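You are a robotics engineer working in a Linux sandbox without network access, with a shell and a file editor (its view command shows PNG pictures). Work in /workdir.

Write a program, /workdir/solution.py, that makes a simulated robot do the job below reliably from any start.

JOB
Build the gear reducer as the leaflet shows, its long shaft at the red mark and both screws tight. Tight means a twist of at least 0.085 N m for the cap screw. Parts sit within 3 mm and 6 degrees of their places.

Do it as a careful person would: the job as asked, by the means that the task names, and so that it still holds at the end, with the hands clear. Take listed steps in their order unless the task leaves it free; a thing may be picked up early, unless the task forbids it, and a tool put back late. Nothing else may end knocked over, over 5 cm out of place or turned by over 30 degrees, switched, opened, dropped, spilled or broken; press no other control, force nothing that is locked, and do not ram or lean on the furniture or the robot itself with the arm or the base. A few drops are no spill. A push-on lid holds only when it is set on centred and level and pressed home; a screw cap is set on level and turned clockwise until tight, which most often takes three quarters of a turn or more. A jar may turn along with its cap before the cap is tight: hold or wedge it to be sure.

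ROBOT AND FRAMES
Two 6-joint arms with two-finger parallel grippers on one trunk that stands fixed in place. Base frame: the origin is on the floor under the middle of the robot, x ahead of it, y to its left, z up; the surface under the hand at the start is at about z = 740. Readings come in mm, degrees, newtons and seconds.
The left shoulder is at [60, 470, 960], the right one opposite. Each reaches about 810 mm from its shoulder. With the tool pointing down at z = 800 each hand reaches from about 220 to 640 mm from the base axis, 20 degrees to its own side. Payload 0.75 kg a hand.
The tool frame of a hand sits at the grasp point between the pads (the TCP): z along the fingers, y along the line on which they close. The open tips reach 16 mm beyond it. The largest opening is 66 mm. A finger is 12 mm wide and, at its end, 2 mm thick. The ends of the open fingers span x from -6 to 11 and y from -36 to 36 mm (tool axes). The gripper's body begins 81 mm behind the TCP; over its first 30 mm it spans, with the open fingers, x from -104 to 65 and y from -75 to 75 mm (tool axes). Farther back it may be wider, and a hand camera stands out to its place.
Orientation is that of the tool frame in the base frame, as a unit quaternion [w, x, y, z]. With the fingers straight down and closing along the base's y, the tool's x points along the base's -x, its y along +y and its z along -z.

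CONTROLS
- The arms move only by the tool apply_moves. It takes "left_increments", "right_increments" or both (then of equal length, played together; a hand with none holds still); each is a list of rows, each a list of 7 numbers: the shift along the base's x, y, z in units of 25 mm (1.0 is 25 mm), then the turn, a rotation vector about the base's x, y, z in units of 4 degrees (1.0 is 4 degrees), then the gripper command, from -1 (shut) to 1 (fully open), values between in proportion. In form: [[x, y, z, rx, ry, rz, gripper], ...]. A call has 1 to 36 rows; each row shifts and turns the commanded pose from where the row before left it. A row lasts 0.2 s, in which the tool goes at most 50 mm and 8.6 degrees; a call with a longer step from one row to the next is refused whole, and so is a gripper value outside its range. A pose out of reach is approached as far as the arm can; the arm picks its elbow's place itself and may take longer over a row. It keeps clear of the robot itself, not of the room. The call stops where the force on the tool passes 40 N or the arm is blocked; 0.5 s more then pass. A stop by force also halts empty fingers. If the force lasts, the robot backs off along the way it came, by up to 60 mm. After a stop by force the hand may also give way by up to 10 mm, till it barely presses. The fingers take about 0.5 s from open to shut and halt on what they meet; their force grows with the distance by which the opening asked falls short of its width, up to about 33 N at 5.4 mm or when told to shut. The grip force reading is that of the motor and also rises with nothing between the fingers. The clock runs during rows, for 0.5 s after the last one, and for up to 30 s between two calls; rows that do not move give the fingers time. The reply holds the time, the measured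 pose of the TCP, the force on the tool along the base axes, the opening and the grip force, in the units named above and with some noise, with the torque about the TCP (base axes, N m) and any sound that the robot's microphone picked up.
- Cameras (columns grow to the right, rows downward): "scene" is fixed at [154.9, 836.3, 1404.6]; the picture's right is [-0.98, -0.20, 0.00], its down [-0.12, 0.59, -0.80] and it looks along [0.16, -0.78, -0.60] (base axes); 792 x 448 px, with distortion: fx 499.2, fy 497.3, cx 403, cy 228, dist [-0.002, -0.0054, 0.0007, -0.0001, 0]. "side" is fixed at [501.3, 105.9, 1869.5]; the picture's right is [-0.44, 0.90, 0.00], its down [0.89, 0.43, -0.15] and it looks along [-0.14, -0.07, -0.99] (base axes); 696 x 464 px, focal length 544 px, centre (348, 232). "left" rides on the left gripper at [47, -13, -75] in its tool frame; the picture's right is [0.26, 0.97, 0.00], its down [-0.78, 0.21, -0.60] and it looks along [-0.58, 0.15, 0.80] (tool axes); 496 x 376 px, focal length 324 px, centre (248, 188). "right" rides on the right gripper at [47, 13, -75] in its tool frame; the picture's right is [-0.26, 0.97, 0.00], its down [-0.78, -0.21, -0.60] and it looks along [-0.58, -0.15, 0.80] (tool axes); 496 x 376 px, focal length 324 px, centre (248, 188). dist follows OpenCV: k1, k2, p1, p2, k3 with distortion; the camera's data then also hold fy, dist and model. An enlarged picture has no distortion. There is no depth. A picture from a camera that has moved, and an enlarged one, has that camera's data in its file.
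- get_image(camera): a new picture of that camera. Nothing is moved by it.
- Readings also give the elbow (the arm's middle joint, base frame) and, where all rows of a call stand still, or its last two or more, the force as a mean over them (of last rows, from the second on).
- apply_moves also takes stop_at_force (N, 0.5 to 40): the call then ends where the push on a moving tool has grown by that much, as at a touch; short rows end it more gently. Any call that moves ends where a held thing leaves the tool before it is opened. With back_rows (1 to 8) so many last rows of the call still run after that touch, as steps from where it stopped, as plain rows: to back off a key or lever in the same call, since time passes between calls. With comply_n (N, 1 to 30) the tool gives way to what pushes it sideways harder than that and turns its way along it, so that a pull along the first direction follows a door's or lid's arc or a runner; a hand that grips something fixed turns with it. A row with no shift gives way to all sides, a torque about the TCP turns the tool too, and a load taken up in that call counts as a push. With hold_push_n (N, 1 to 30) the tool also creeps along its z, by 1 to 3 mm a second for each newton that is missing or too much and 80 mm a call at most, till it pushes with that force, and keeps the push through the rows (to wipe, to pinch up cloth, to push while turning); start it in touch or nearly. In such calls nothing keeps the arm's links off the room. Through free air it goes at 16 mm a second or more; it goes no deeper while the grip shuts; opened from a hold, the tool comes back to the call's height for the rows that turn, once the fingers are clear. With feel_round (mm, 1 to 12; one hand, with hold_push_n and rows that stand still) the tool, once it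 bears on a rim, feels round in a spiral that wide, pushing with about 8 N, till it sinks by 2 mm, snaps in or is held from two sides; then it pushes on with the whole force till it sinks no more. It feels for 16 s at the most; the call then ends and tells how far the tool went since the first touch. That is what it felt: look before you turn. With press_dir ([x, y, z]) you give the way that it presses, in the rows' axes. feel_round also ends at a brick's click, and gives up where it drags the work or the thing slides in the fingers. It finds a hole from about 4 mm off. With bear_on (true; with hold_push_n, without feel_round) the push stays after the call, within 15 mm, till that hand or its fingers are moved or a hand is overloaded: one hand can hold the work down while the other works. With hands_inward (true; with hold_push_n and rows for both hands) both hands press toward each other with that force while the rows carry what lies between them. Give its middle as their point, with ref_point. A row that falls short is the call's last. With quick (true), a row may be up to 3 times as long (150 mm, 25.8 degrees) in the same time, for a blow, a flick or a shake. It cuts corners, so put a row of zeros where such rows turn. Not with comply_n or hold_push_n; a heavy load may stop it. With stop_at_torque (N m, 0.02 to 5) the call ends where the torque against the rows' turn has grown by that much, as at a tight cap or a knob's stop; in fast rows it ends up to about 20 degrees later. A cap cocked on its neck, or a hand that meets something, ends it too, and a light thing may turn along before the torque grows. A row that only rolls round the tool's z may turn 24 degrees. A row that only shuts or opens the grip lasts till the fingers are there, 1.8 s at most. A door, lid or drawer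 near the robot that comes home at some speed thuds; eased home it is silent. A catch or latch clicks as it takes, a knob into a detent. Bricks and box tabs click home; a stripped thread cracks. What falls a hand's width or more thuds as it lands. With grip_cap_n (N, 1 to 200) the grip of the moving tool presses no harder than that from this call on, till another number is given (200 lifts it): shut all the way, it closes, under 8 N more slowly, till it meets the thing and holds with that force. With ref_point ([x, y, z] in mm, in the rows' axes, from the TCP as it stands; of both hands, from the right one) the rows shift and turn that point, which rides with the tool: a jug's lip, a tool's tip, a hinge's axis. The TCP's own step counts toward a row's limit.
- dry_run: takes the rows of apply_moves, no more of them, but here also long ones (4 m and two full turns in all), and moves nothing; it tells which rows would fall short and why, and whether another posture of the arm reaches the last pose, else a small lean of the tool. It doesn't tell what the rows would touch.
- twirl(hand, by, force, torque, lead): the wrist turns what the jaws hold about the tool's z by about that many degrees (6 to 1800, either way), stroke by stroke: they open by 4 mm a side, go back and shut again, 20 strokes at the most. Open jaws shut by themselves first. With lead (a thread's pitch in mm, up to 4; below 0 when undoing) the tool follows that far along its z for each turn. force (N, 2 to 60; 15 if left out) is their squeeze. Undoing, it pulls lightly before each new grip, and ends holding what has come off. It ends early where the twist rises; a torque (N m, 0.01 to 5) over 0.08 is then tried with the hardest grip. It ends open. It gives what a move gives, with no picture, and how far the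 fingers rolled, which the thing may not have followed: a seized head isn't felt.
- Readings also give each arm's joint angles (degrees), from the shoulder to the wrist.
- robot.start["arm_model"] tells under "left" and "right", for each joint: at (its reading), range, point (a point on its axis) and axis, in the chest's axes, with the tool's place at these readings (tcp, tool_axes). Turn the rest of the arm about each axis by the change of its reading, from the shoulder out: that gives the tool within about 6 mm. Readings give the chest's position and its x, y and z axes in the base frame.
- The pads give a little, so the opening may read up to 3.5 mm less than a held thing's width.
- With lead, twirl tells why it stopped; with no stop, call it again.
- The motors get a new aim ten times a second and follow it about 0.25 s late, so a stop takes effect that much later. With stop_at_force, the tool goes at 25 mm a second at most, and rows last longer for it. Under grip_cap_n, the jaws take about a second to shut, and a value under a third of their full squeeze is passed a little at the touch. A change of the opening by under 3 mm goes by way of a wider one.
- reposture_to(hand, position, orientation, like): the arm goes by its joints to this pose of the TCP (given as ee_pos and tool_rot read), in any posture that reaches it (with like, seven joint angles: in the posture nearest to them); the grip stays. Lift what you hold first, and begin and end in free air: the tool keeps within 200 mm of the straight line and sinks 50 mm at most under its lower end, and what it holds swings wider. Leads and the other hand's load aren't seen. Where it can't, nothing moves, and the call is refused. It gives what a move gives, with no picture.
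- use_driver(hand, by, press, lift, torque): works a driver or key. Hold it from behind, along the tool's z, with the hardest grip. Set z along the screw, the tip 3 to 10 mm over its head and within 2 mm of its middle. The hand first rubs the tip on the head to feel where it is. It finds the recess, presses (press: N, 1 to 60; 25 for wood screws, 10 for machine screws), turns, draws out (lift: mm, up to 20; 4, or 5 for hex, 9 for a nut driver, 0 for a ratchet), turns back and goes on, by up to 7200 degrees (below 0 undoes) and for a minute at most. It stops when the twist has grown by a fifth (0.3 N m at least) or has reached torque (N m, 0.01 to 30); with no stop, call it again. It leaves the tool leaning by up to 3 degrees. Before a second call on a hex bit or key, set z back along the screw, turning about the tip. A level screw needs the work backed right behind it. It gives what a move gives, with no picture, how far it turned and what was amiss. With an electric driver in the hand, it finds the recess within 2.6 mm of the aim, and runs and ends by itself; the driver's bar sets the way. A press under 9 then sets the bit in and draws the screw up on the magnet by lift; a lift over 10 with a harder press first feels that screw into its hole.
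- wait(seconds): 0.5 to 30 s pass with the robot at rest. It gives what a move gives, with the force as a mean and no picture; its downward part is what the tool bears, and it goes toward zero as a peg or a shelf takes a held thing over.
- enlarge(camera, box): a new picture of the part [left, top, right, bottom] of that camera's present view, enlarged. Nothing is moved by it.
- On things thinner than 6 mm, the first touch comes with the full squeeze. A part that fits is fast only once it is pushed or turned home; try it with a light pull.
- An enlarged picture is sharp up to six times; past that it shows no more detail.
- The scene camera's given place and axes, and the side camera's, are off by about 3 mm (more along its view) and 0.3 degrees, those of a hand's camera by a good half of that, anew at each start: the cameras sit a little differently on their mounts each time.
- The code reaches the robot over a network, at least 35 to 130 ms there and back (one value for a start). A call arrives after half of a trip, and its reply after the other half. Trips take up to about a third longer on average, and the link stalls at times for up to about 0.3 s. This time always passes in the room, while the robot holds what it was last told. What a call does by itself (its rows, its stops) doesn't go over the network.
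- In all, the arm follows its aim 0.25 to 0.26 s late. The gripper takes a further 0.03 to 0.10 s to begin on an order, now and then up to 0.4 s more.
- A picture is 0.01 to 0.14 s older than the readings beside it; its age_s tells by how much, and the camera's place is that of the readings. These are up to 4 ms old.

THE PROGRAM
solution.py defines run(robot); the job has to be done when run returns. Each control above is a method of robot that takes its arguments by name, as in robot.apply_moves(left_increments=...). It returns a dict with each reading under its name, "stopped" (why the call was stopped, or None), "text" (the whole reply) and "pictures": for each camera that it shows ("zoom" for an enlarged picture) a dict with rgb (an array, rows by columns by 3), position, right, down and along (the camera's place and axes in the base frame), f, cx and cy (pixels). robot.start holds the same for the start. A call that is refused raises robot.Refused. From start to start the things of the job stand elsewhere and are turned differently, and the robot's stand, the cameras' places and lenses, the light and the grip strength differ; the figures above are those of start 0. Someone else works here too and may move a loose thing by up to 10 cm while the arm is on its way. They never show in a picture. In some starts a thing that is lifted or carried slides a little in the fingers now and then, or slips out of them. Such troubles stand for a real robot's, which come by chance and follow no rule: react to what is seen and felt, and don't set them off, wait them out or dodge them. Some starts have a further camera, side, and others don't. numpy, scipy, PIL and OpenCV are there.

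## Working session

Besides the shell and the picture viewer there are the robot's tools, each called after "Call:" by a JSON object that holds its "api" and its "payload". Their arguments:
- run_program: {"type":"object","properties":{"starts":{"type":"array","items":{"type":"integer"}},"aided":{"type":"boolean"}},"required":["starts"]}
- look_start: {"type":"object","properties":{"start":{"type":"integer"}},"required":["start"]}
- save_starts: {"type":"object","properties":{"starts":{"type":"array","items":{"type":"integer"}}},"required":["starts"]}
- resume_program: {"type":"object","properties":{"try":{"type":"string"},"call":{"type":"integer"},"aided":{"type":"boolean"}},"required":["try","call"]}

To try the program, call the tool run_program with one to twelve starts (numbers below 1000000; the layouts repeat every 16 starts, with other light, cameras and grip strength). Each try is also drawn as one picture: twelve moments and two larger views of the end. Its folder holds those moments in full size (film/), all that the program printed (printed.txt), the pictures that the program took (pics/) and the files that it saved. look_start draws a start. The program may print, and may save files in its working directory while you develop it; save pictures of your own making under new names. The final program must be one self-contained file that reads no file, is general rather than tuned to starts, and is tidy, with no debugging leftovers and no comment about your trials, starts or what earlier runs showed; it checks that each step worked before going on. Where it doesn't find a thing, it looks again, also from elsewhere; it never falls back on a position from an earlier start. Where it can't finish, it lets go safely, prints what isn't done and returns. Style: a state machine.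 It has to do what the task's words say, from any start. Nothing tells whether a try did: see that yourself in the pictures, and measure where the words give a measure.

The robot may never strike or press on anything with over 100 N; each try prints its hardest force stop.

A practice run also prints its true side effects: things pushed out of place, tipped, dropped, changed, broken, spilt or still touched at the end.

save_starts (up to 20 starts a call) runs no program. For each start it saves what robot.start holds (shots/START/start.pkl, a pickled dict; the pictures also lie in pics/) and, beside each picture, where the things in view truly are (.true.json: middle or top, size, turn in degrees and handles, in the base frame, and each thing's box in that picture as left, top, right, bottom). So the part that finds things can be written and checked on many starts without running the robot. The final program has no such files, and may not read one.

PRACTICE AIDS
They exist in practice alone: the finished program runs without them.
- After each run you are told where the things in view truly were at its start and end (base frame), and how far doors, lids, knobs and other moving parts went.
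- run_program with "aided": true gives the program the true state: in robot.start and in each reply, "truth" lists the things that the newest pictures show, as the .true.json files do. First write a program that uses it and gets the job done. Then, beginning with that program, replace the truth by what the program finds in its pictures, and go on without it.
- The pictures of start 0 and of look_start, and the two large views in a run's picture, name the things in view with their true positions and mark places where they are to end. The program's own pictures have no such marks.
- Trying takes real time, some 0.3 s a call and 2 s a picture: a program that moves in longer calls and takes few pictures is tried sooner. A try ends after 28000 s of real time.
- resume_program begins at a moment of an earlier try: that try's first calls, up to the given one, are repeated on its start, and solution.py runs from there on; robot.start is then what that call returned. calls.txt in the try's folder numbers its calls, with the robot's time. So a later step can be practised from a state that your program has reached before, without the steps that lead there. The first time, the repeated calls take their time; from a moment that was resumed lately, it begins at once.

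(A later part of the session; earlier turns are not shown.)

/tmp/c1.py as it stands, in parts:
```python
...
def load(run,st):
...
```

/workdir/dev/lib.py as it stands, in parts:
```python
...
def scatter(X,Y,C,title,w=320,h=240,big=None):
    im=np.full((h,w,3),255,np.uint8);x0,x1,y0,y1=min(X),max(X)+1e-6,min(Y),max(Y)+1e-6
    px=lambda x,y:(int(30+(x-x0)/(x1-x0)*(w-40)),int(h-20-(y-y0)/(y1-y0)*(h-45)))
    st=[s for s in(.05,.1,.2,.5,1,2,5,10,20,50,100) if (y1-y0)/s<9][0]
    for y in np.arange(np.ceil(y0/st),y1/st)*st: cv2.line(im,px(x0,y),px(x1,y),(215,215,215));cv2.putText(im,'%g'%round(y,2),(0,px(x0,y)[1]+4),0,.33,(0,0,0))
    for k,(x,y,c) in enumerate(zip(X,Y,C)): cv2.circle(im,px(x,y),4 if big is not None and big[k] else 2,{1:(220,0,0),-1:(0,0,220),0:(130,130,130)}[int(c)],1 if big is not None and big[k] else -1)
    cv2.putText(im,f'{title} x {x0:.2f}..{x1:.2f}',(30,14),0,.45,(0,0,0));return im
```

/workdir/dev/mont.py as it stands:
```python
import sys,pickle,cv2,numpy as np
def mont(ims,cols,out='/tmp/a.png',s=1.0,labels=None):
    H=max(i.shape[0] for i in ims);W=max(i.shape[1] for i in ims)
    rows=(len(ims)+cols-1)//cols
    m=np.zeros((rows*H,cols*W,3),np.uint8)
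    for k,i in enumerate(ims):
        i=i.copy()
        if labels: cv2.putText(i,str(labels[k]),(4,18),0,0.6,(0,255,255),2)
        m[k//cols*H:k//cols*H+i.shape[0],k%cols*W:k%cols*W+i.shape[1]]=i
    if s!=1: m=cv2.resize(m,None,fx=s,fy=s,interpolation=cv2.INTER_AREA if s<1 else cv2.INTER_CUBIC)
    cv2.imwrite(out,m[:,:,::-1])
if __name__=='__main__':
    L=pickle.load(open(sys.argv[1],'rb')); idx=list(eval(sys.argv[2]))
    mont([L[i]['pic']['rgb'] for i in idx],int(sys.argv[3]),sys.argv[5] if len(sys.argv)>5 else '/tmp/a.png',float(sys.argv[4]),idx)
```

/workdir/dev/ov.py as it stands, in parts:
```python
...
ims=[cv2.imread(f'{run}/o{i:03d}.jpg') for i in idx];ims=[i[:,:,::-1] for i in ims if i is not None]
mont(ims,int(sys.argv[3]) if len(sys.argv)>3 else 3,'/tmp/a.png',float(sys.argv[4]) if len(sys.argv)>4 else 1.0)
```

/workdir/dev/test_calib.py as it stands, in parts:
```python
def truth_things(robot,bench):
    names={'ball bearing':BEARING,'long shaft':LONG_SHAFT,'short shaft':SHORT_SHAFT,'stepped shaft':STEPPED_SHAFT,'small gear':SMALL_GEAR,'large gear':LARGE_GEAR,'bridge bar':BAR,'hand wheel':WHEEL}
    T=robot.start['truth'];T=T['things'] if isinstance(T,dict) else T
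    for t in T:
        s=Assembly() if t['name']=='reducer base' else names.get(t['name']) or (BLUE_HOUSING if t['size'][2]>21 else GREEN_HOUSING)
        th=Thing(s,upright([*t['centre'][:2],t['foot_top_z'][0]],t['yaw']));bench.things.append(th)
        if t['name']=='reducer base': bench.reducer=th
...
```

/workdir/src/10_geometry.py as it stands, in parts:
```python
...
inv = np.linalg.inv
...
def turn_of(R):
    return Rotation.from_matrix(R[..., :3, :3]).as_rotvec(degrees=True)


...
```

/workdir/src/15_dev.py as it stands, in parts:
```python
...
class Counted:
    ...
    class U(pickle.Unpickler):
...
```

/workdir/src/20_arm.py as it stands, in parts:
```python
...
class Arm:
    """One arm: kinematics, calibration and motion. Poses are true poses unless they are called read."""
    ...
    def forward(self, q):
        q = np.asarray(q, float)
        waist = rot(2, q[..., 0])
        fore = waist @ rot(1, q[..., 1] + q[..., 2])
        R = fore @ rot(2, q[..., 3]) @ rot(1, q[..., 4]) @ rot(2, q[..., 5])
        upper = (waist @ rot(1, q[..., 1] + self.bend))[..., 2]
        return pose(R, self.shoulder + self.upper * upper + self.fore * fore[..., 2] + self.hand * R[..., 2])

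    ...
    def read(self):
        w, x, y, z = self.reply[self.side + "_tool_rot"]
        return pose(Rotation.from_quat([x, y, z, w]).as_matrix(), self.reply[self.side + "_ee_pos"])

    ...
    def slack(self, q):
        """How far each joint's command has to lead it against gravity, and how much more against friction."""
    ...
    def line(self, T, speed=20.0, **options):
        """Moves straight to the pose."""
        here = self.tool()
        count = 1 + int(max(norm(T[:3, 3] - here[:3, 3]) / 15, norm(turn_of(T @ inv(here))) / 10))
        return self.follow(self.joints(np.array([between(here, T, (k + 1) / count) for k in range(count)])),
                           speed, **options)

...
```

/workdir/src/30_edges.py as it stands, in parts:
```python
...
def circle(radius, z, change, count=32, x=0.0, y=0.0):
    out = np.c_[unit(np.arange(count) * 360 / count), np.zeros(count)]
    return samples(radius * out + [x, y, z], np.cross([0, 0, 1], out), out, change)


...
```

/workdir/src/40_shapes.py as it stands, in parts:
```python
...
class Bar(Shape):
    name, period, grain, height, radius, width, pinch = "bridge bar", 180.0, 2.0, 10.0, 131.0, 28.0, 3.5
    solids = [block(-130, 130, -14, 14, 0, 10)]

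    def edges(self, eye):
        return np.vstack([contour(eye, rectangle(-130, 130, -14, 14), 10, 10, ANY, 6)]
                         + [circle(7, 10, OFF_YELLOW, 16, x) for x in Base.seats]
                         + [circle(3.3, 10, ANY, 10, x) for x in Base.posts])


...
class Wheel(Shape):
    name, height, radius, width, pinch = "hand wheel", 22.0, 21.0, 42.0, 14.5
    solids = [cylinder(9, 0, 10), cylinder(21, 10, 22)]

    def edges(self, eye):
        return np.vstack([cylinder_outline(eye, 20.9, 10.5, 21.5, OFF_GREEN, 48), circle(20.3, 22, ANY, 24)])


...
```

```bash
cd /workdir; head -75 runs/017_start16/printed.txt | cut -c1-220; ls runs/017_start0/pics/*scene* runs/017_start0/pics/61[0-2]*
```

```text
/workdir/runs/017_start16
seat [ 0.01  0.   -0.02 -0.96  2.11 -2.21]
seat [ 0.05 -0.01  0.17  1.87  0.03  3.5 ]
calibrated 12 [-1.37 -0.21 -0.26  1.85 -2.93  2.78  0.02  0.1   0.02 -1.11  2.1  -2.13  0.03  0.24 -0.01 -1.18 -0.44  0.78] [-0.49  0.35 -0.59 -0.56  1.73 -0.04  0.16  0.02  0.12  1.8   0.2   3.39 -0.1  -0.1  -0.    1.18
===== blue housing left 0.35 0.0 280.0 280.0 27 62.2
inspect blue housing 0.78 90 [-0.15 -0.13 -0.07 -0.11  0.55  0.93] [o1]
grasp [-1.11 -0.85 -0.35] [ 0.05  0.01 -0.17 -1.32 -0.51 -0.98] open 35.7 [ 0.11 -0.23  0.12 -0.16 -1.05 -0.05]
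lifted 35.7 [ 0.4  0.3 -3.3] None
sight held 0.73 74 [-0.91  0.07  0.55  0.22 -0.4   0.54] base 0.98 51 [ 0.16  0.01  0.03 -0.12 -0.26  0.25] [o2]
  xy 4 try 0 [-0.14 -0.05  0.   -0.41 -0.14  6.16] -> [-0.18 -0.46 -0.01  1.38 -0.77  4.44] [-3.5  4.3  3.9] 
     slide [-1.38  0.77] [-0.4  -0.72 -0.02  2.21 -1.68  3.89] [ 2.7 -1.5 10. ]
     slide [-3.38  2.45] [-0.66 -0.67  0.29 -0.27 -1.3   3.68] [ 6.4 -5.9 -3.8]
     slide [-3.1   3.75] [-0.8  -0.85  0.28 -0.21 -1.08  3.91] [ 5.1 -6.6  3.2]
  xy 4 try 1 [ 0.09  0.05  0.17 -0.06 -0.21  6.15] -> [-0.28 -0.23 -0.1   0.38 -1.03  2.29] [ 1.5 -0.8  0.8] 
     slide [-0.38  1.03] [-0.3  -0.07 -0.01 -0.2  -0.95  0.86] [ 2.1 -4.8  3.1]
  home [-0.14 -0.05 -0.1  -0.1  -1.18  0.76] [-3.   4.2  4.2]
check 0.79 82 [-0.17 -0.14 -0.23 -0.34  0.22  0.65] 1.0 65 [o3] [([399.0, 108.0, 765.0], -3.0, 0)]
===== green housing left 1.46 0.0 140.0 320.0 60 121.0
inspect green housing 0.8 97 [-0.16  0.17  0.92  0.93  0.47  0.87] [o4]
grasp [ 0.26 -0.53 -0.22] [-0.06  0.11  0.25  0.26 -0.53 -0.22] open 39.3 [-0.01  0.    0.11 -0.18  0.52  0.3 ]
lifted 39.3 [-1.4  0.5 -3.8] None
sight held 0.83 85 [-0.57  0.96 -0.8  -1.24  0.32  0.34] base 0.81 60 [ 0.33  0.09 -0.06 -0.2  -0.03  0.45] [o5]
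  xy 4 try 0 [ 0.16  0.22  0.25 -1.61  0.15  5.63] -> [0.11 0.36 0.13 0.13 0.75 4.96] [-1.6  1.3  6.8] 
     slide [-0.13 -0.75] [ 0.07  0.25 -0.01 -0.25  1.61  3.84] [-3.1  3.6  4.7]
     slide [ 0.12 -2.37] [ 0.17  0.23 -0.24 -0.01  0.66  2.03] [ 7.7 -7.9 -4.5]
     slide [ 0.13 -3.02] [ 0.31  0.3  -0.35 -0.05  0.72  2.25] [ 8.1 -9.3 -3.9]
  xy 4 try 1 [ 0.12  0.12  0.   -1.18  0.13  7.01] -> [-0.05  0.29  0.13 -0.61 -0.57  4.93] [-2.6  3.2  7.6] 
     slide [0.61 0.57] [-0.01  0.4   0.14 -1.29  0.64  5.06] [-6.9  8.4  6.4]
     slide [ 1.9  -0.07] [ 0.25  0.44 -0.24 -0.22  1.63  0.88] [ 2.4 -3.7  6.2]
  home [-0.12  0.08 -0.23 -0.27  1.12  1.09] [-5.2  7.1  3.4]
check 0.88 99 [   0.33   -0.05 -179.7     0.09   -0.34    0.48] 0.79 70 [o6] [([397.0, 48.0, 764.0], 178.0, 0), ([399.0, 108.0, 765.0], -3.0, 0)]
===== blue housing left 3.95 15.0 290.0 290.0 91 173.0
inspect blue housing 0.89 95 [-0.17  0.08  0.58 -0.1  -0.22  0.58] [o7]
grasp [0.23 0.68 0.07] [-0.02  0.01  0.23  0.23  0.68  0.07] open 35.5 [ 0.21 -0.05 -0.18 -0.32 -0.32  0.28]
lifted 35.5 [ 0.3  0.4 -3. ] None
sight held 0.87 80 [ 0.21 -0.07 -0.12  0.4   0.02  0.74] base 0.72 39 [-0.04  0.18  0.1  -0.17 -0.76  1.18] [o8]
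  xy 4 try 0 [-0.1   0.27  0.18 -0.47  0.51  5.79] -> [-0.13 -0.43 -0.07  1.02 -1.78  3.65] [-1.6  2.2  0.8] 
     slide [-1.02  1.78] [-0.44 -0.61  0.17  0.45 -1.46  2.02] [  6.8 -11.3  -4.3]
     slide [-1.47  3.24] [-0.79 -0.5   0.4   0.4  -1.06  2.83] [  7.8 -10.5  -5.7]
     slide [-1.87  4.3 ] [-0.75 -0.25  0.38  0.21 -0.39  3.86] [ 8.1 -9.9 -5.8]
  xy 4 try 1 [-0.22  0.05  0.05  0.35 -0.83  5.84] -> [-0.57 -0.37  0.4   0.76 -0.53  3.38] [-0.7 -1.4  4.5] 
     slide [-0.76  0.53] [-0.48 -0.43  0.41  0.57 -0.63  3.29] [-0.2  2.1  1.1]
     slide [-1.33  1.16] [-0.67 -0.29  0.55  0.52 -0.68  2.47] [ 3.1 -5.   4.9]
     slide [-1.85  1.84] [-0.59 -0.32  0.71  0.32 -0.47  2.48] [ 5.3 -8.8 -1.8]
  xy 4 try 2 [ 0.12 -0.01  0.23  1.96  0.56  6.53] -> [-0.33 -0.59 -0.21  3.   -1.55  5.08] [-0.7  1.4  6.4] 
     slide [-1.9   1.55] [-0.67 -0.6   0.18  1.88 -1.44  5.13] [ 4.  -4.2 -1. ]
     slide [-2.68  3.  ] [-0.7  -0.56  0.41  0.12 -1.15  4.64] [  6.3 -10.3  -1.7]
     slide [-1.7   4.14] [-1.28 -0.25  1.12  0.31 -0.8   3.74] [ 2.2 -4.7  1.3]
  xy 4 try 3 [ 0.08  0.03  0.47 -0.88 -0.31  6.46] -> [-0.58 -0.27 -0.01 -0.74 -1.98  4.95] [ 1.5 -2.6  6.3] 
     slide [-0.36  1.98] [-0.89 -0.32  0.13 -0.63 -2.1   4.59] [ 4.7 -7.1  7.3]
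     slide [-0.83  3.98] [-0.27 -0.2  -0.02 -2.27  1.59  4.4 ] [ 3.7 -5.8 -0.1]
     slide [0.35 2.39] [-0.34 -0.56 -0.08 -0.03  1.52  4.87] [-4.5  5.7  4.8]
  xy 4 try 4 [-0.15 -0.28 -0.09  0.21  1.05  6.4 ] -> [-0.51 -0.47 -0.24  1.42 -0.66  4.56] [-2.9  2.8  3.7] 
     slide [-1.42  1.76] [-0.67 -0.61  0.1   1.2   1.56  4.61] [ 5.7 -6.5 -1.1]
     slide [-2.62  1.31] [-0.37 -0.48  0.48  1.13  2.47  4.57] [0.3 0.8 3.9]
     slide [-3.74 -0.06] [-0.52 -0.52  0.48  1.14  2.31  4.49] [-0.1  1.9  4. ]
  xy 4 try 5 [-0.19 -0.01 -0.42  0.39 -1.01  6.43] -> [-0.3  -0.01  0.3   1.28 -1.45  4.57] [-5.5  7.2  6. ] 
     slide [-1.28  0.35] [-0.46 -0.44  0.33  2.13 -1.44  4.38] [ 2.3 -1.2 11.8]
     slide [-3.28  0.69] [-0.57 -0.37  0.42  2.   -1.47  4.48] [ 5.1 -4.1  3.6]
     slide [-5.28  1.07] [-0.42 -0.43  0.83  0.95  0.21  4.3 ] [ 4.  -2.5 -1.5]
  xy 4 try 6 [-0.01 -0.08 -0.03  1.37  0.59  6.34] -> [-0.45 -0.04  0.29  0.65  0.08  4.48] [-2.3  3.2  6.4] 
     slide [0.13 0.7 ] [-0.43 -0.08  0.05  1.3  -0.99  4.58] [-4.4  5.   2.6]
     slide [-0.39  2.46] [-0.43 -0.39 -0.35  1.46  0.8   4.42] [ 4.6 -6.1 -0.3]
     slide [-1.07  2.44] [-0.3  -0.29  0.06  1.58  2.57  4.4 ] [-3.   3.3  5.3]
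  xy 4 try 7 [-0.13 -0.    0.05 -0.75 -0.87  5.96] -> [-0.21 -0.07  0.31  1.4  -1.52  4.68] [-2.9  5.4  5.7] 
     slide [-2.    0.75] [-0.52 -0.56  0.17  1.14 -0.92  4.51] [ 4.7 -4.8 -1.8]
     slide [-3.92  0.89] [-0.66 -0.41  0.81  0.93  0.74  4.3 ] [ 3.9 -1.8  0.4]
     slide [-5.63 -0.63] [-0.5  -0.37  0.82  1.02  1.1   4.28] [0.1 1.8 2.2]
  xy 4 try 8 [ 0.28  0.01  0.05 -0.94  2.28  4.61] -> [-0.1  -0.06 -0.36 -0.74 -0.25  4.64] [-3.6  5.5  2.4] 
     slide [-0.04  1.03] [-0.59 -0.24  0.24  0.74 -1.01  4.64] [-1.8  0.3  6.7]
     slide [-1.55  2.82] [-0.38 -0.38  0.06 -0.79  1.29  4.64] [ 4.5 -6.2  0.8]
     slide [-1.54  2.31] [-0.4   0.08  0.42 -1.48  2.23  4.25] [-3.1  3.8  5.4]
  xy 4 try 9 [ 0.11  0.11 -0.05 -0.22  0.88  5.2 ] -> [-0.1  -0.16  0.07  1.33 -1.3   4.78] [-4.2  6.1  2.7] 
     slide [-0.56  0.52] [-0.42 -0.2   0.32  2.65 -1.25  4.42] [-0.5  2.2  6.1]
     slide [-2.43  0.99] [-0.44 -0.48  0.08  1.31 -0.36  4.47] [ 4.2 -4.4 -2.3]
runs/017_start0/pics/000_scene.json
runs/017_start0/pics/000_scene.png
runs/017_start0/pics/610_zoom.json
runs/017_start0/pics/610_zoom.png
runs/017_start0/pics/611_zoom.json
runs/017_start0/pics/611_zoom.png
runs/017_start0/pics/612_zoom.json
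runs/017_start0/pics/612_zoom.png
```

```bash
cd /workdir; for s in 0 16 32; do echo "#### $s"; awk '/===== bearing/{p=1} /===== long/{p=0} p' runs/017_start$s/printed.txt | grep -v "^lifted\|^inspect\|^grasp\|slide" | cut -c1-170; done; tail -12 runs/017_start48/printed.txt | cut -c1-250
```

```text
#### 0
===== bearing left 0.96 0.0 270.0 40.0 219 413.4
sight held 0.66 67 [-0.69  0.2  -0.    0.03  0.27  1.14] base 0.7 84 [-0.19 -0.1   0.22 -0.35  0.38  0.48] [o12]
  xy 8.75 try 0 [ 0.06 -0.09 -0.17  0.36 -0.84 12.07] -> [-0.67  0.07  0.43  0.42 -2.5   9.14] [ 0.7 -0.4 10.6] 
  home [-0.26  0.02  0.06  0.45 -0.73  5.48] [-9.8 11.  16.8]
check 0.64 69 [  0.07  -0.84 129.92  -0.4   -0.71   0.97] 0.59 104 [o13] [([399.0, 107.0, 776.0], 36.0, 4)]
===== bearing left 0.58 0.0 120.0 40.0 242 452.4
sight held 0.64 64 [ 0.91 -0.3   0.    0.24 -0.21 -1.96] base 0.71 110 [-0.54  0.19  0.12  0.11 -0.22  0.78] [o15]
  xy 5.65 try 0 [-0.13 -0.15 -0.05  0.01 -0.51  7.58] -> [ 0.29  0.26  0.08 -1.21  1.38  5.88] [-0.9  2.2  9.8] 
  home [ 0.1  -0.03  0.08  0.13  0.63  1.61] [-6.3  6.9  6. ]
check 0.66 71 [ -0.09  -0.18 -80.21  -0.01  -0.33   0.34] 0.64 105 [o16] [([397.0, 47.0, 774.0], -173.0, 0), ([399.0, 107.0, 776.0], 36.0, 4)]
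===== bearing left 2.6 10.0 90.0 40.0 263 491.7
sight held 0.66 67 [ 0.69  0.08  0.   -0.14  0.97  1.03] base 0.41 49 [-0.18  0.06  0.54  0.41 -1.35  1.87] [o18]
  xy 8.75 try 0 [ 0.15  0.05 -0.21 -0.67  0.73 13.61] -> [ 0.53  0.01  0.6  -1.42  2.62  9.99] [-2.4  2.5 12. ] 
  xy 8.75 try 1 [ 0.11  0.1   0.14 -0.59  0.32 10.71] -> [ 0.52 -0.21  0.21  0.27  1.91  8.06] [-2.4  2.8  8.9] 
  xy 8.75 try 2 [ 0.01  0.04  0.15  1.    0.36 11.09] -> [ 0.32 -0.05  0.13  0.74  1.71  8.13] [0.7 0.  9.9] 
  xy 8.75 try 3 [ 0.06 -0.04  0.13 -1.18 -0.01 10.18] -> [ 0.06 -0.05  0.13 -1.18  0.14  8.08] [-1.7  3.7  6.7] 
  xy 8.75 try 4 [-0.09 -0.02  0.26  0.48  1.45 10.56] -> [ 0.67 -0.22 -0.05  0.01  2.28  8.38] [ 0.4  1.1 10.5] 
  xy 8.75 try 5 [ 0.16  0.02 -0.13  0.14 -1.07 11.3 ] -> [-0.15  0.12 -0.12 -0.82 -0.72  6.15] [-5.   7.7  4.7] 
  home [ 0.46  0.17 -0.03 -1.11  0.88  5.98] [-2.3  5.2 15.6]
check 0.66 71 [ -0.01  -0.21 -50.89  -0.73  -0.64   0.92] 0.77 108 [o19] [([397.0, 47.0, 774.0], -173.0, 0), ([394.0, -12.0, 774.0], -148.0, 0), ([399.0, 107.0, 776.0], 3
#### 16
===== bearing left 0.96 0.0 270.0 40.0 179 331.1
sight held 0.66 67 [-0.33  0.34 -0.   -0.03 -1.02  1.26] base 0.7 76 [-0.44  0.17 -0.02  0.7   0.85  0.41] [o12]
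  xy 8.75 try 0 [ 0.2   0.11 -0.22  0.14  0.24 10.01] -> [ 0.04 -0.07 -0.1  -0.33  0.87  5.44] [-2.6  2.   5.3] 
  home [-0.37 -0.02  0.   -0.21 -1.32  5.49] [-5.6  6.3  9.4]
check 0.6 65 [  0.05  -0.59 130.63  -0.03  -0.03  -0.57] 0.6 99 [o13] [([400.0, 107.0, 774.0], 39.0, 0)]
===== bearing left 0.58 0.0 120.0 40.0 199 365.0
sight held 0.65 66 [ 0.66  0.49  0.   -0.5   0.73  0.84] base 0.58 84 [-0.05  0.11 -0.37  0.14 -0.14  0.5 ] [o15]
  xy 5.65 try 0 [-0.04  0.03 -0.06 -0.16 -0.12  5.97] -> [-0.   -0.13 -0.06  0.13  0.07  2.44] [-1.   1.4  4.1] 
  home [-0.03  0.03 -0.07 -0.01  0.09  2.37] [-2.1  3.5  5.9]
check 0.69 74 [  0.06  -0.27 -79.99  -0.5   -0.48   0.75] 0.66 112 [o16] [([397.0, 48.0, 774.0], -173.0, 0), ([400.0, 107.0, 774.0], 39.0, 0)]
===== bearing left 2.58 10.0 90.0 40.0 219 400.2
sight held 0.66 67 [ 0.83 -0.21 -0.   -0.06  0.88  1.05] base 0.53 60 [-0.59  0.14  0.61 -0.42 -2.32  3.34] [o18]
  xy 8.75 try 0 [ 0.17  0.09 -0.14 -0.21  0.37  9.75] -> [ 0.64 -0.31 -0.07 -0.29  1.91  9.  ] [-4.9  5.4  5. ] 
  xy 8.75 try 1 [-0.13 -0.09  0.12  0.25 -0.33 10.78] -> [ 0.33 -0.21 -0.16  0.25  1.75  8.75] [-1.9  2.1  7.9] 
  xy 8.75 try 2 [ 0.13 -0.1   0.05  1.52 -0.61  9.23] -> [ 0.28 -0.1  -0.3   1.74  1.39  8.86] [-5.8  6.7  2.3] 
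  xy 8.75 try 3 [-0.03 -0.26 -0.15 -0.49  0.01 10.17] -> [ 0.88  0.24 -0.39 -2.47  3.01 10.79] [-2.5  4.7  8. ] 
  xy 8.75 try 4 [ 0.18 -0.14 -0.29  0.84  1.36 10.23] -> [ 0.68  0.11 -0.29  0.12  3.31 10.65] [-3.8  4.8  7.6] 
  xy 8.75 try 5 [ 0.13 -0.08 -0.05  0.58 -0.83 10.83] -> [ 0.43  0.07 -0.05  0.38  0.2   9.  ] [-0.6  0.3  5.4] 
  xy 8.75 try 6 [-0.03 -0.02 -0.03 -0.14  0.73 10.6 ] -> [0.64 0.16 0.06 0.35 1.91 8.85] [-0.4  2.9  7.8] 
  xy 8.75 try 7 [ 0.48 -0.02  0.06 -1.65  0.54 11.99] -> [ 0.38  0.2  -0.3   0.69  0.31  8.9 ] [-3.7  6.1  5.6] 
  xy 8.75 try 8 [-0.04  0.24 -0.11 -1.01  0.83 10.43] -> [ 0.64 -0.12  0.45 -0.14  1.32  9.03] [-2.8  3.4  7.4] 
  xy 8.75 try 9 [ 0.23 -0.05  0.05  1.11 -1.28 10.55] -> [ 0.28 -0.14  0.11  0.48  2.06  8.85] [-5.3  6.4  4.9] 
FAILED [o19]
check 0.69 74 [ -0.93  -1.47 -51.49   0.05  -1.49   1.84] 0.46 64 [o20] [([397.0, 48.0, 774.0], -173.0, 0), ([392.0, -13.0, 776.0], -145.0, 4), ([400.0, 107.0, 774.0], 39
#### 32
===== bearing left 0.97 0.0 270.0 40.0 102 206.4
sight held 0.66 67 [-1.    0.15  0.    0.03 -0.13  1.18] base 0.69 85 [-0.1  -0.23 -0.1  -0.91 -0.09  0.83] [o11]
  xy 8.75 try 0 [ 0.18 -0.07 -0.1  -0.65  0.54 10.08] -> [-0.64  0.27  0.   -1.04 -1.69  9.76] [-3.1  2.1  8.3] 
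  xy 8.75 try 1 [ 0.28 -0.01 -0.09 -1.59  1.03 10.36] -> [-0.18 -0.11 -0.02  0.06 -0.45  5.43] [-0.4  0.3  7.5] 
  home [-0.28  0.08 -0.01  0.21 -0.87  5.22] [-5.4  4.9 17.4]
check 0.68 73 [  0.08  -0.53 130.11  -0.09  -0.12  -0.06] 0.68 123 [o12] [([400.0, 107.0, 774.0], 40.0, 0)]
===== bearing left 0.58 0.0 120.0 40.0 130 254.8
sight held 0.67 67 [ 0.97  0.37 -0.   -0.72  1.19  0.7 ] base 0.68 102 [-0.07  0.27  0.03  0.49 -0.15  0.8 ] [o14]
  xy 5.65 try 0 [-0.09  0.06 -0.16  0.08 -0.18  7.54] -> [ 0.45  0.26 -0.02 -1.47  1.02  6.92] [-0.1  1.4  9.9] 
  home [ 0.26 -0.03 -0.29  0.7  -0.21  2.35] [-5.8  7.7  6.2]
check 0.69 75 [  0.06  -0.12 -80.77  -0.37  -0.33   0.12] 0.67 117 [o15] [([397.0, 47.0, 774.0], -173.0, 0), ([400.0, 107.0, 774.0], 40.0, 0)]
===== bearing left 2.64 10.0 90.0 40.0 153 298.2
sight held 0.71 72 [ 0.81 -0.02  0.   -0.07  1.04  1.18] base 0.67 85 [-0.22  0.36  0.33 -0.07  0.06  1.71] [o17]
  xy 8.75 try 0 [-0.1  -0.03 -0.09  0.05  0.04 10.04] -> [ 0.2   0.12 -0.15 -0.5   0.09  7.11] [ 0.1 -0.8  5.8] 
  xy 8.75 try 1 [-0.05  0.11  0.03 -0.72  0.1  11.97] -> [ 1.08 -0.11  0.19  0.16  3.08  9.79] [ 0.4 -0.6  5. ] 
  xy 8.75 try 2 [ 0.26  0.26  0.02  0.14  0.84 11.65] -> [ 0.88 -0.2   0.08  2.06  2.98  9.74] [-3.6  5.8  6.5] 
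  xy 8.75 try 3 [-0.15  0.05  0.12 -0.87 -0.31 10.44] -> [ 0.77 -0.23  0.09 -1.1   3.    9.8 ] [-0.5 -0.3 11.5] 
  xy 8.75 try 4 [-0.15 -0.18 -0.08  0.69  1.16 11.62] -> [ 0.97  0.14 -0.15 -0.13  4.09  9.99] [-1.7  3.9  8.3] 
  xy 8.75 try 5 [ 0.21  0.09  0.1   0.39 -1.08  9.91] -> [ 0.16  0.19  0.1  -0.14 -0.94  7.31] [-3.7  5.   3. ] 
  xy 8.75 try 6 [ 0.    0.03 -0.13  0.26  1.03 11.27] -> [ 0.77  0.03 -0.15  1.04  3.04  9.73] [-4.2  4.4  8. ] 
  xy 8.75 try 7 [ 0.05  0.16  0.01 -1.34 -1.01 10.78] -> [ 0.57 -0.1   0.08  0.24  0.72  7.37] [-0.2  1.2  3.2] 
  xy 8.75 try 8 [-0.    0.03 -0.13 -0.77  1.18  9.37] -> [ 0.51  0.03 -0.16 -0.24  1.64  8.67] [-4.   6.4  8.7] 
  xy 8.75 try 9 [ 0.11  0.04  0.1   0.66 -0.94 10.09] -> [ 0.16 -0.07  0.25  0.25  0.66  7.29] [-6.1  7.9  4.8] 
FAILED [o18]
check 0.68 73 [ -0.05  -0.11 -50.45  -0.89  -0.75   1.2 ] 0.81 109 [o19] [([397.0, 47.0, 774.0], -173.0, 0), ([394.0, -12.0, 774.0], -145.0, 0), ([400.0, 107.0, 774.0], 4
  File "solution.py", line 1204, in run
    try: do2(b,step,('roll','lift')[n%2])
         ~~~^^^^^^^^^^^^^^^^^^^^^^^^^^^^^
  File "solution.py", line 1194, in do2
    hold(b,leg.arm,t,leg.take,leg.pitch);put(b,leg.arm,step,leg.put,leg.pitch,mode)
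                                         ~~~^^^^^^^^^^^^^^^^^^^^^^^^^^^^^^^^^^^^^^^
  File "solution.py", line 1103, in put
    b.travel(arm,shift(*back,step.entry+20)@goal()@inv(arm.in_hand));sight(b,arm,step)
    ~~~~~~~~^^^^^^^^^^^^^^^^^^^^^^^^^^^^^^^^^^^^^^^^^^^^^^^^^^^^^^^^
  File "solution.py", line 883, in travel
    raise Setback("the %s hand was stopped on its way" % arm.side)
<run_path>.Setback: the left hand was stopped on its way
```

```bash
cd /workdir; cat > /tmp/sc.py <<'E'
exec(open('/workdir/dev/lib.py').read())
im=np.full((800,1200,3),255,np.uint8)
col={'reducer base':(0,0,0),'ball bearing':(255,0,255),'small gear':(255,0,0),'large gear':(200,170,0),'bridge bar':(120,120,120),'hand wheel':(0,200,0)}
px=lambda x,y:(int(600-y),int(850-x))
for n in range(16):
    seen=[]
    for f in glob.glob(f'shots/{n}/pics/*.true.json'):
        T=json.load(open(f));T=T['things'] if isinstance(T,dict) else T
        for t in T:
            if t['centre'] not in [s['centre'] for s in seen]: seen.append(t)
    for t in seen:
        c=col.get(t['name'],(0,0,255) if 'hous' in t['name'] else (0,200,200))
        cv2.circle(im,px(*t['centre'][:2]),5,c,-1);cv2.putText(im,str(n),px(t['centre'][0]-4,t['centre'][1]-6),0,.35,c)
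    print(n,len(seen),end='; ')
for x in range(100,851,100): cv2.line(im,px(x,600),px(x,-600),(220,220,220));cv2.putText(im,str(x),px(x,600),0,.4,(0,0,0))
for y in range(-500,501,100): cv2.line(im,px(850,y),px(50,y),(220,220,220));cv2.putText(im,str(y),px(60,y),0,.4,(0,0,0))
for s in(1,-1): cv2.circle(im,px(60,470*s),590,(180,180,255));cv2.circle(im,px(60,470*s),700,(220,220,255))
cv2.imwrite('/tmp/a.png',im[:,:,::-1])
E
python3 /tmp/sc.py; ls runs/013_start0/*.pkl runs/01*/log.pkl
```

```text
0 16; 1 16; 2 16; 3 16; 4 16; 5 16; 6 16; 7 16; 8 16; 9 16; 10 16; 11 16; 12 16; 13 16; 14 16; 15 16; runs/010_start0/log.pkl
runs/011_start0/log.pkl
runs/011_start4/log.pkl
runs/011_start9/log.pkl
runs/012_start3/log.pkl
runs/012_start9/log.pkl
runs/013_start0/log.pkl
runs/013_start0/log.pkl
```

View /tmp/a.png

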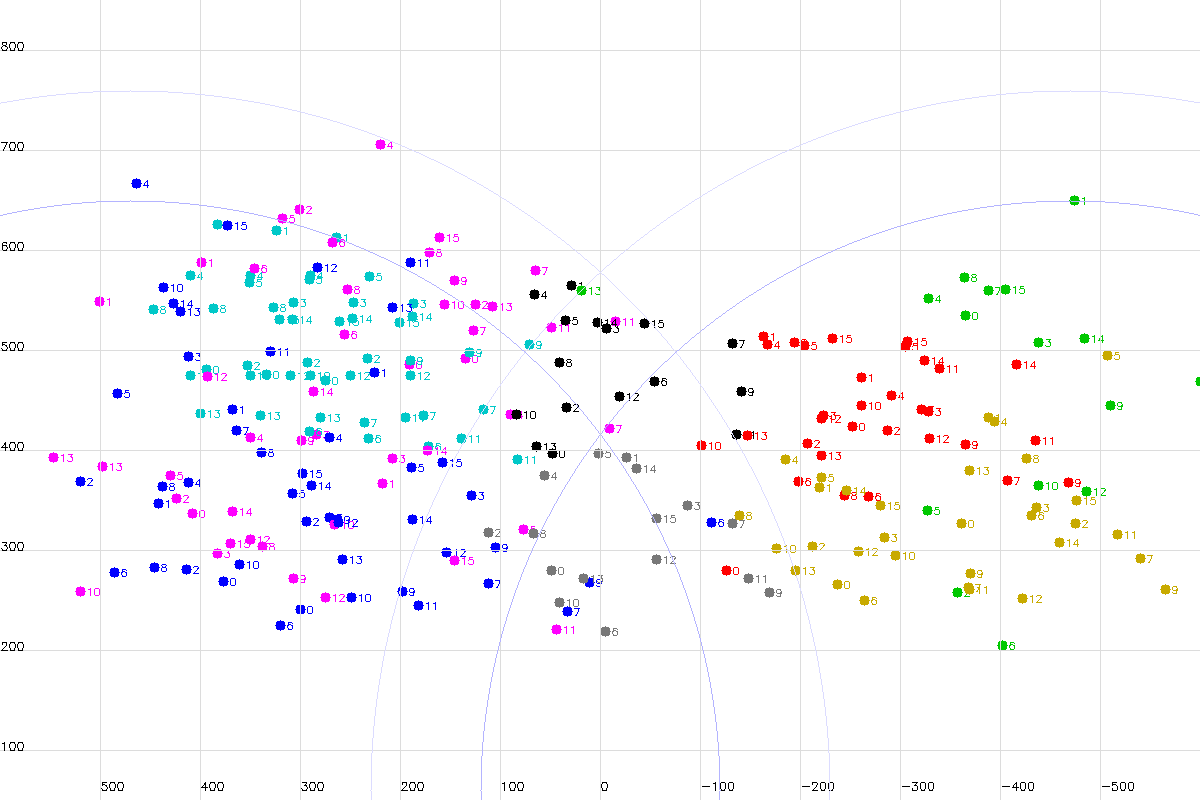

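```bash
cd /workdir; cat > /tmp/k.py <<'E'
exec(open('/workdir/dev/lib.py').read())
L=pickle.load(open('runs/013_start0/log.pkl','rb'))['moves']
s0=pickle.load(open('shots/0/start.pkl','rb'))
class R: start=s0
arms={k:Arm(R,k) for k in('left','right')}
def jac(a,q):
    T=a.forward(q);J=np.zeros((6,6))
    for j in range(6):
        d=np.zeros(6);d[j]=1e-3;U=a.forward(q+d);J[:3,j]=(U[:3,3]-T[:3,3])/1e-3;J[3:,j]=turn_of(U@inv(T))/1e-3
    return J  # mm/deg, deg/deg
X=[];Y=[];S=[];Fr=[]
for side,here,path,aim,there,speed,load,F,M,free in L:
    a=arms[side];J=jac(a,there)
    tau=J[:3].T@F*np.degrees(1)/1000+J[3:].T@np.array(M)
    X.append(tau);Y.append(aim-there);S.append(a.slack(there)[0]);Fr.append(a.slack(there)[1])
X,Y,S,Fr=map(np.array,(X,Y,S,Fr));print(len(X))
ims=[]
for j in range(6):
    A=np.c_[X[:,j],np.ones(len(X)),S[:,j]] if j in(1,2) else np.c_[X[:,j],np.ones(len(X))]
    c=np.linalg.lstsq(A,Y[:,j],rcond=None)[0];print(j,c,'res',np.std(A@c-Y[:,j]).round(3),'sd',np.std(Y[:,j]).round(3),np.std(X[:,j]).round(3),Fr[:,j].mean())
    ims.append(scatter(X[:,j],Y[:,j]-S[:,j],0*X[:,j],'j%d'%j,400,300))
mont(ims,3,'/tmp/a.png',1)
E
python3 /tmp/k.py
```

```text
151
0 [-0.08 -0.01] res 0.157 sd 0.158 0.254 0.11999999999999998
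1 [-0.37 -0.28  0.61] res 0.69 sd 0.854 1.356 0.7552216602962334
2 [-0.28  0.12  1.34] res 0.419 sd 0.516 1.021 0.3799999999999999
3 [-0.18 -0.02] res 0.246 sd 0.247 0.102 0.16
4 [-0.03 -0.03] res 0.345 sd 0.345 0.597 0.19999999999999996
5 [-0.19  0.01] res 0.28 sd 0.28 0.026 0.15
```

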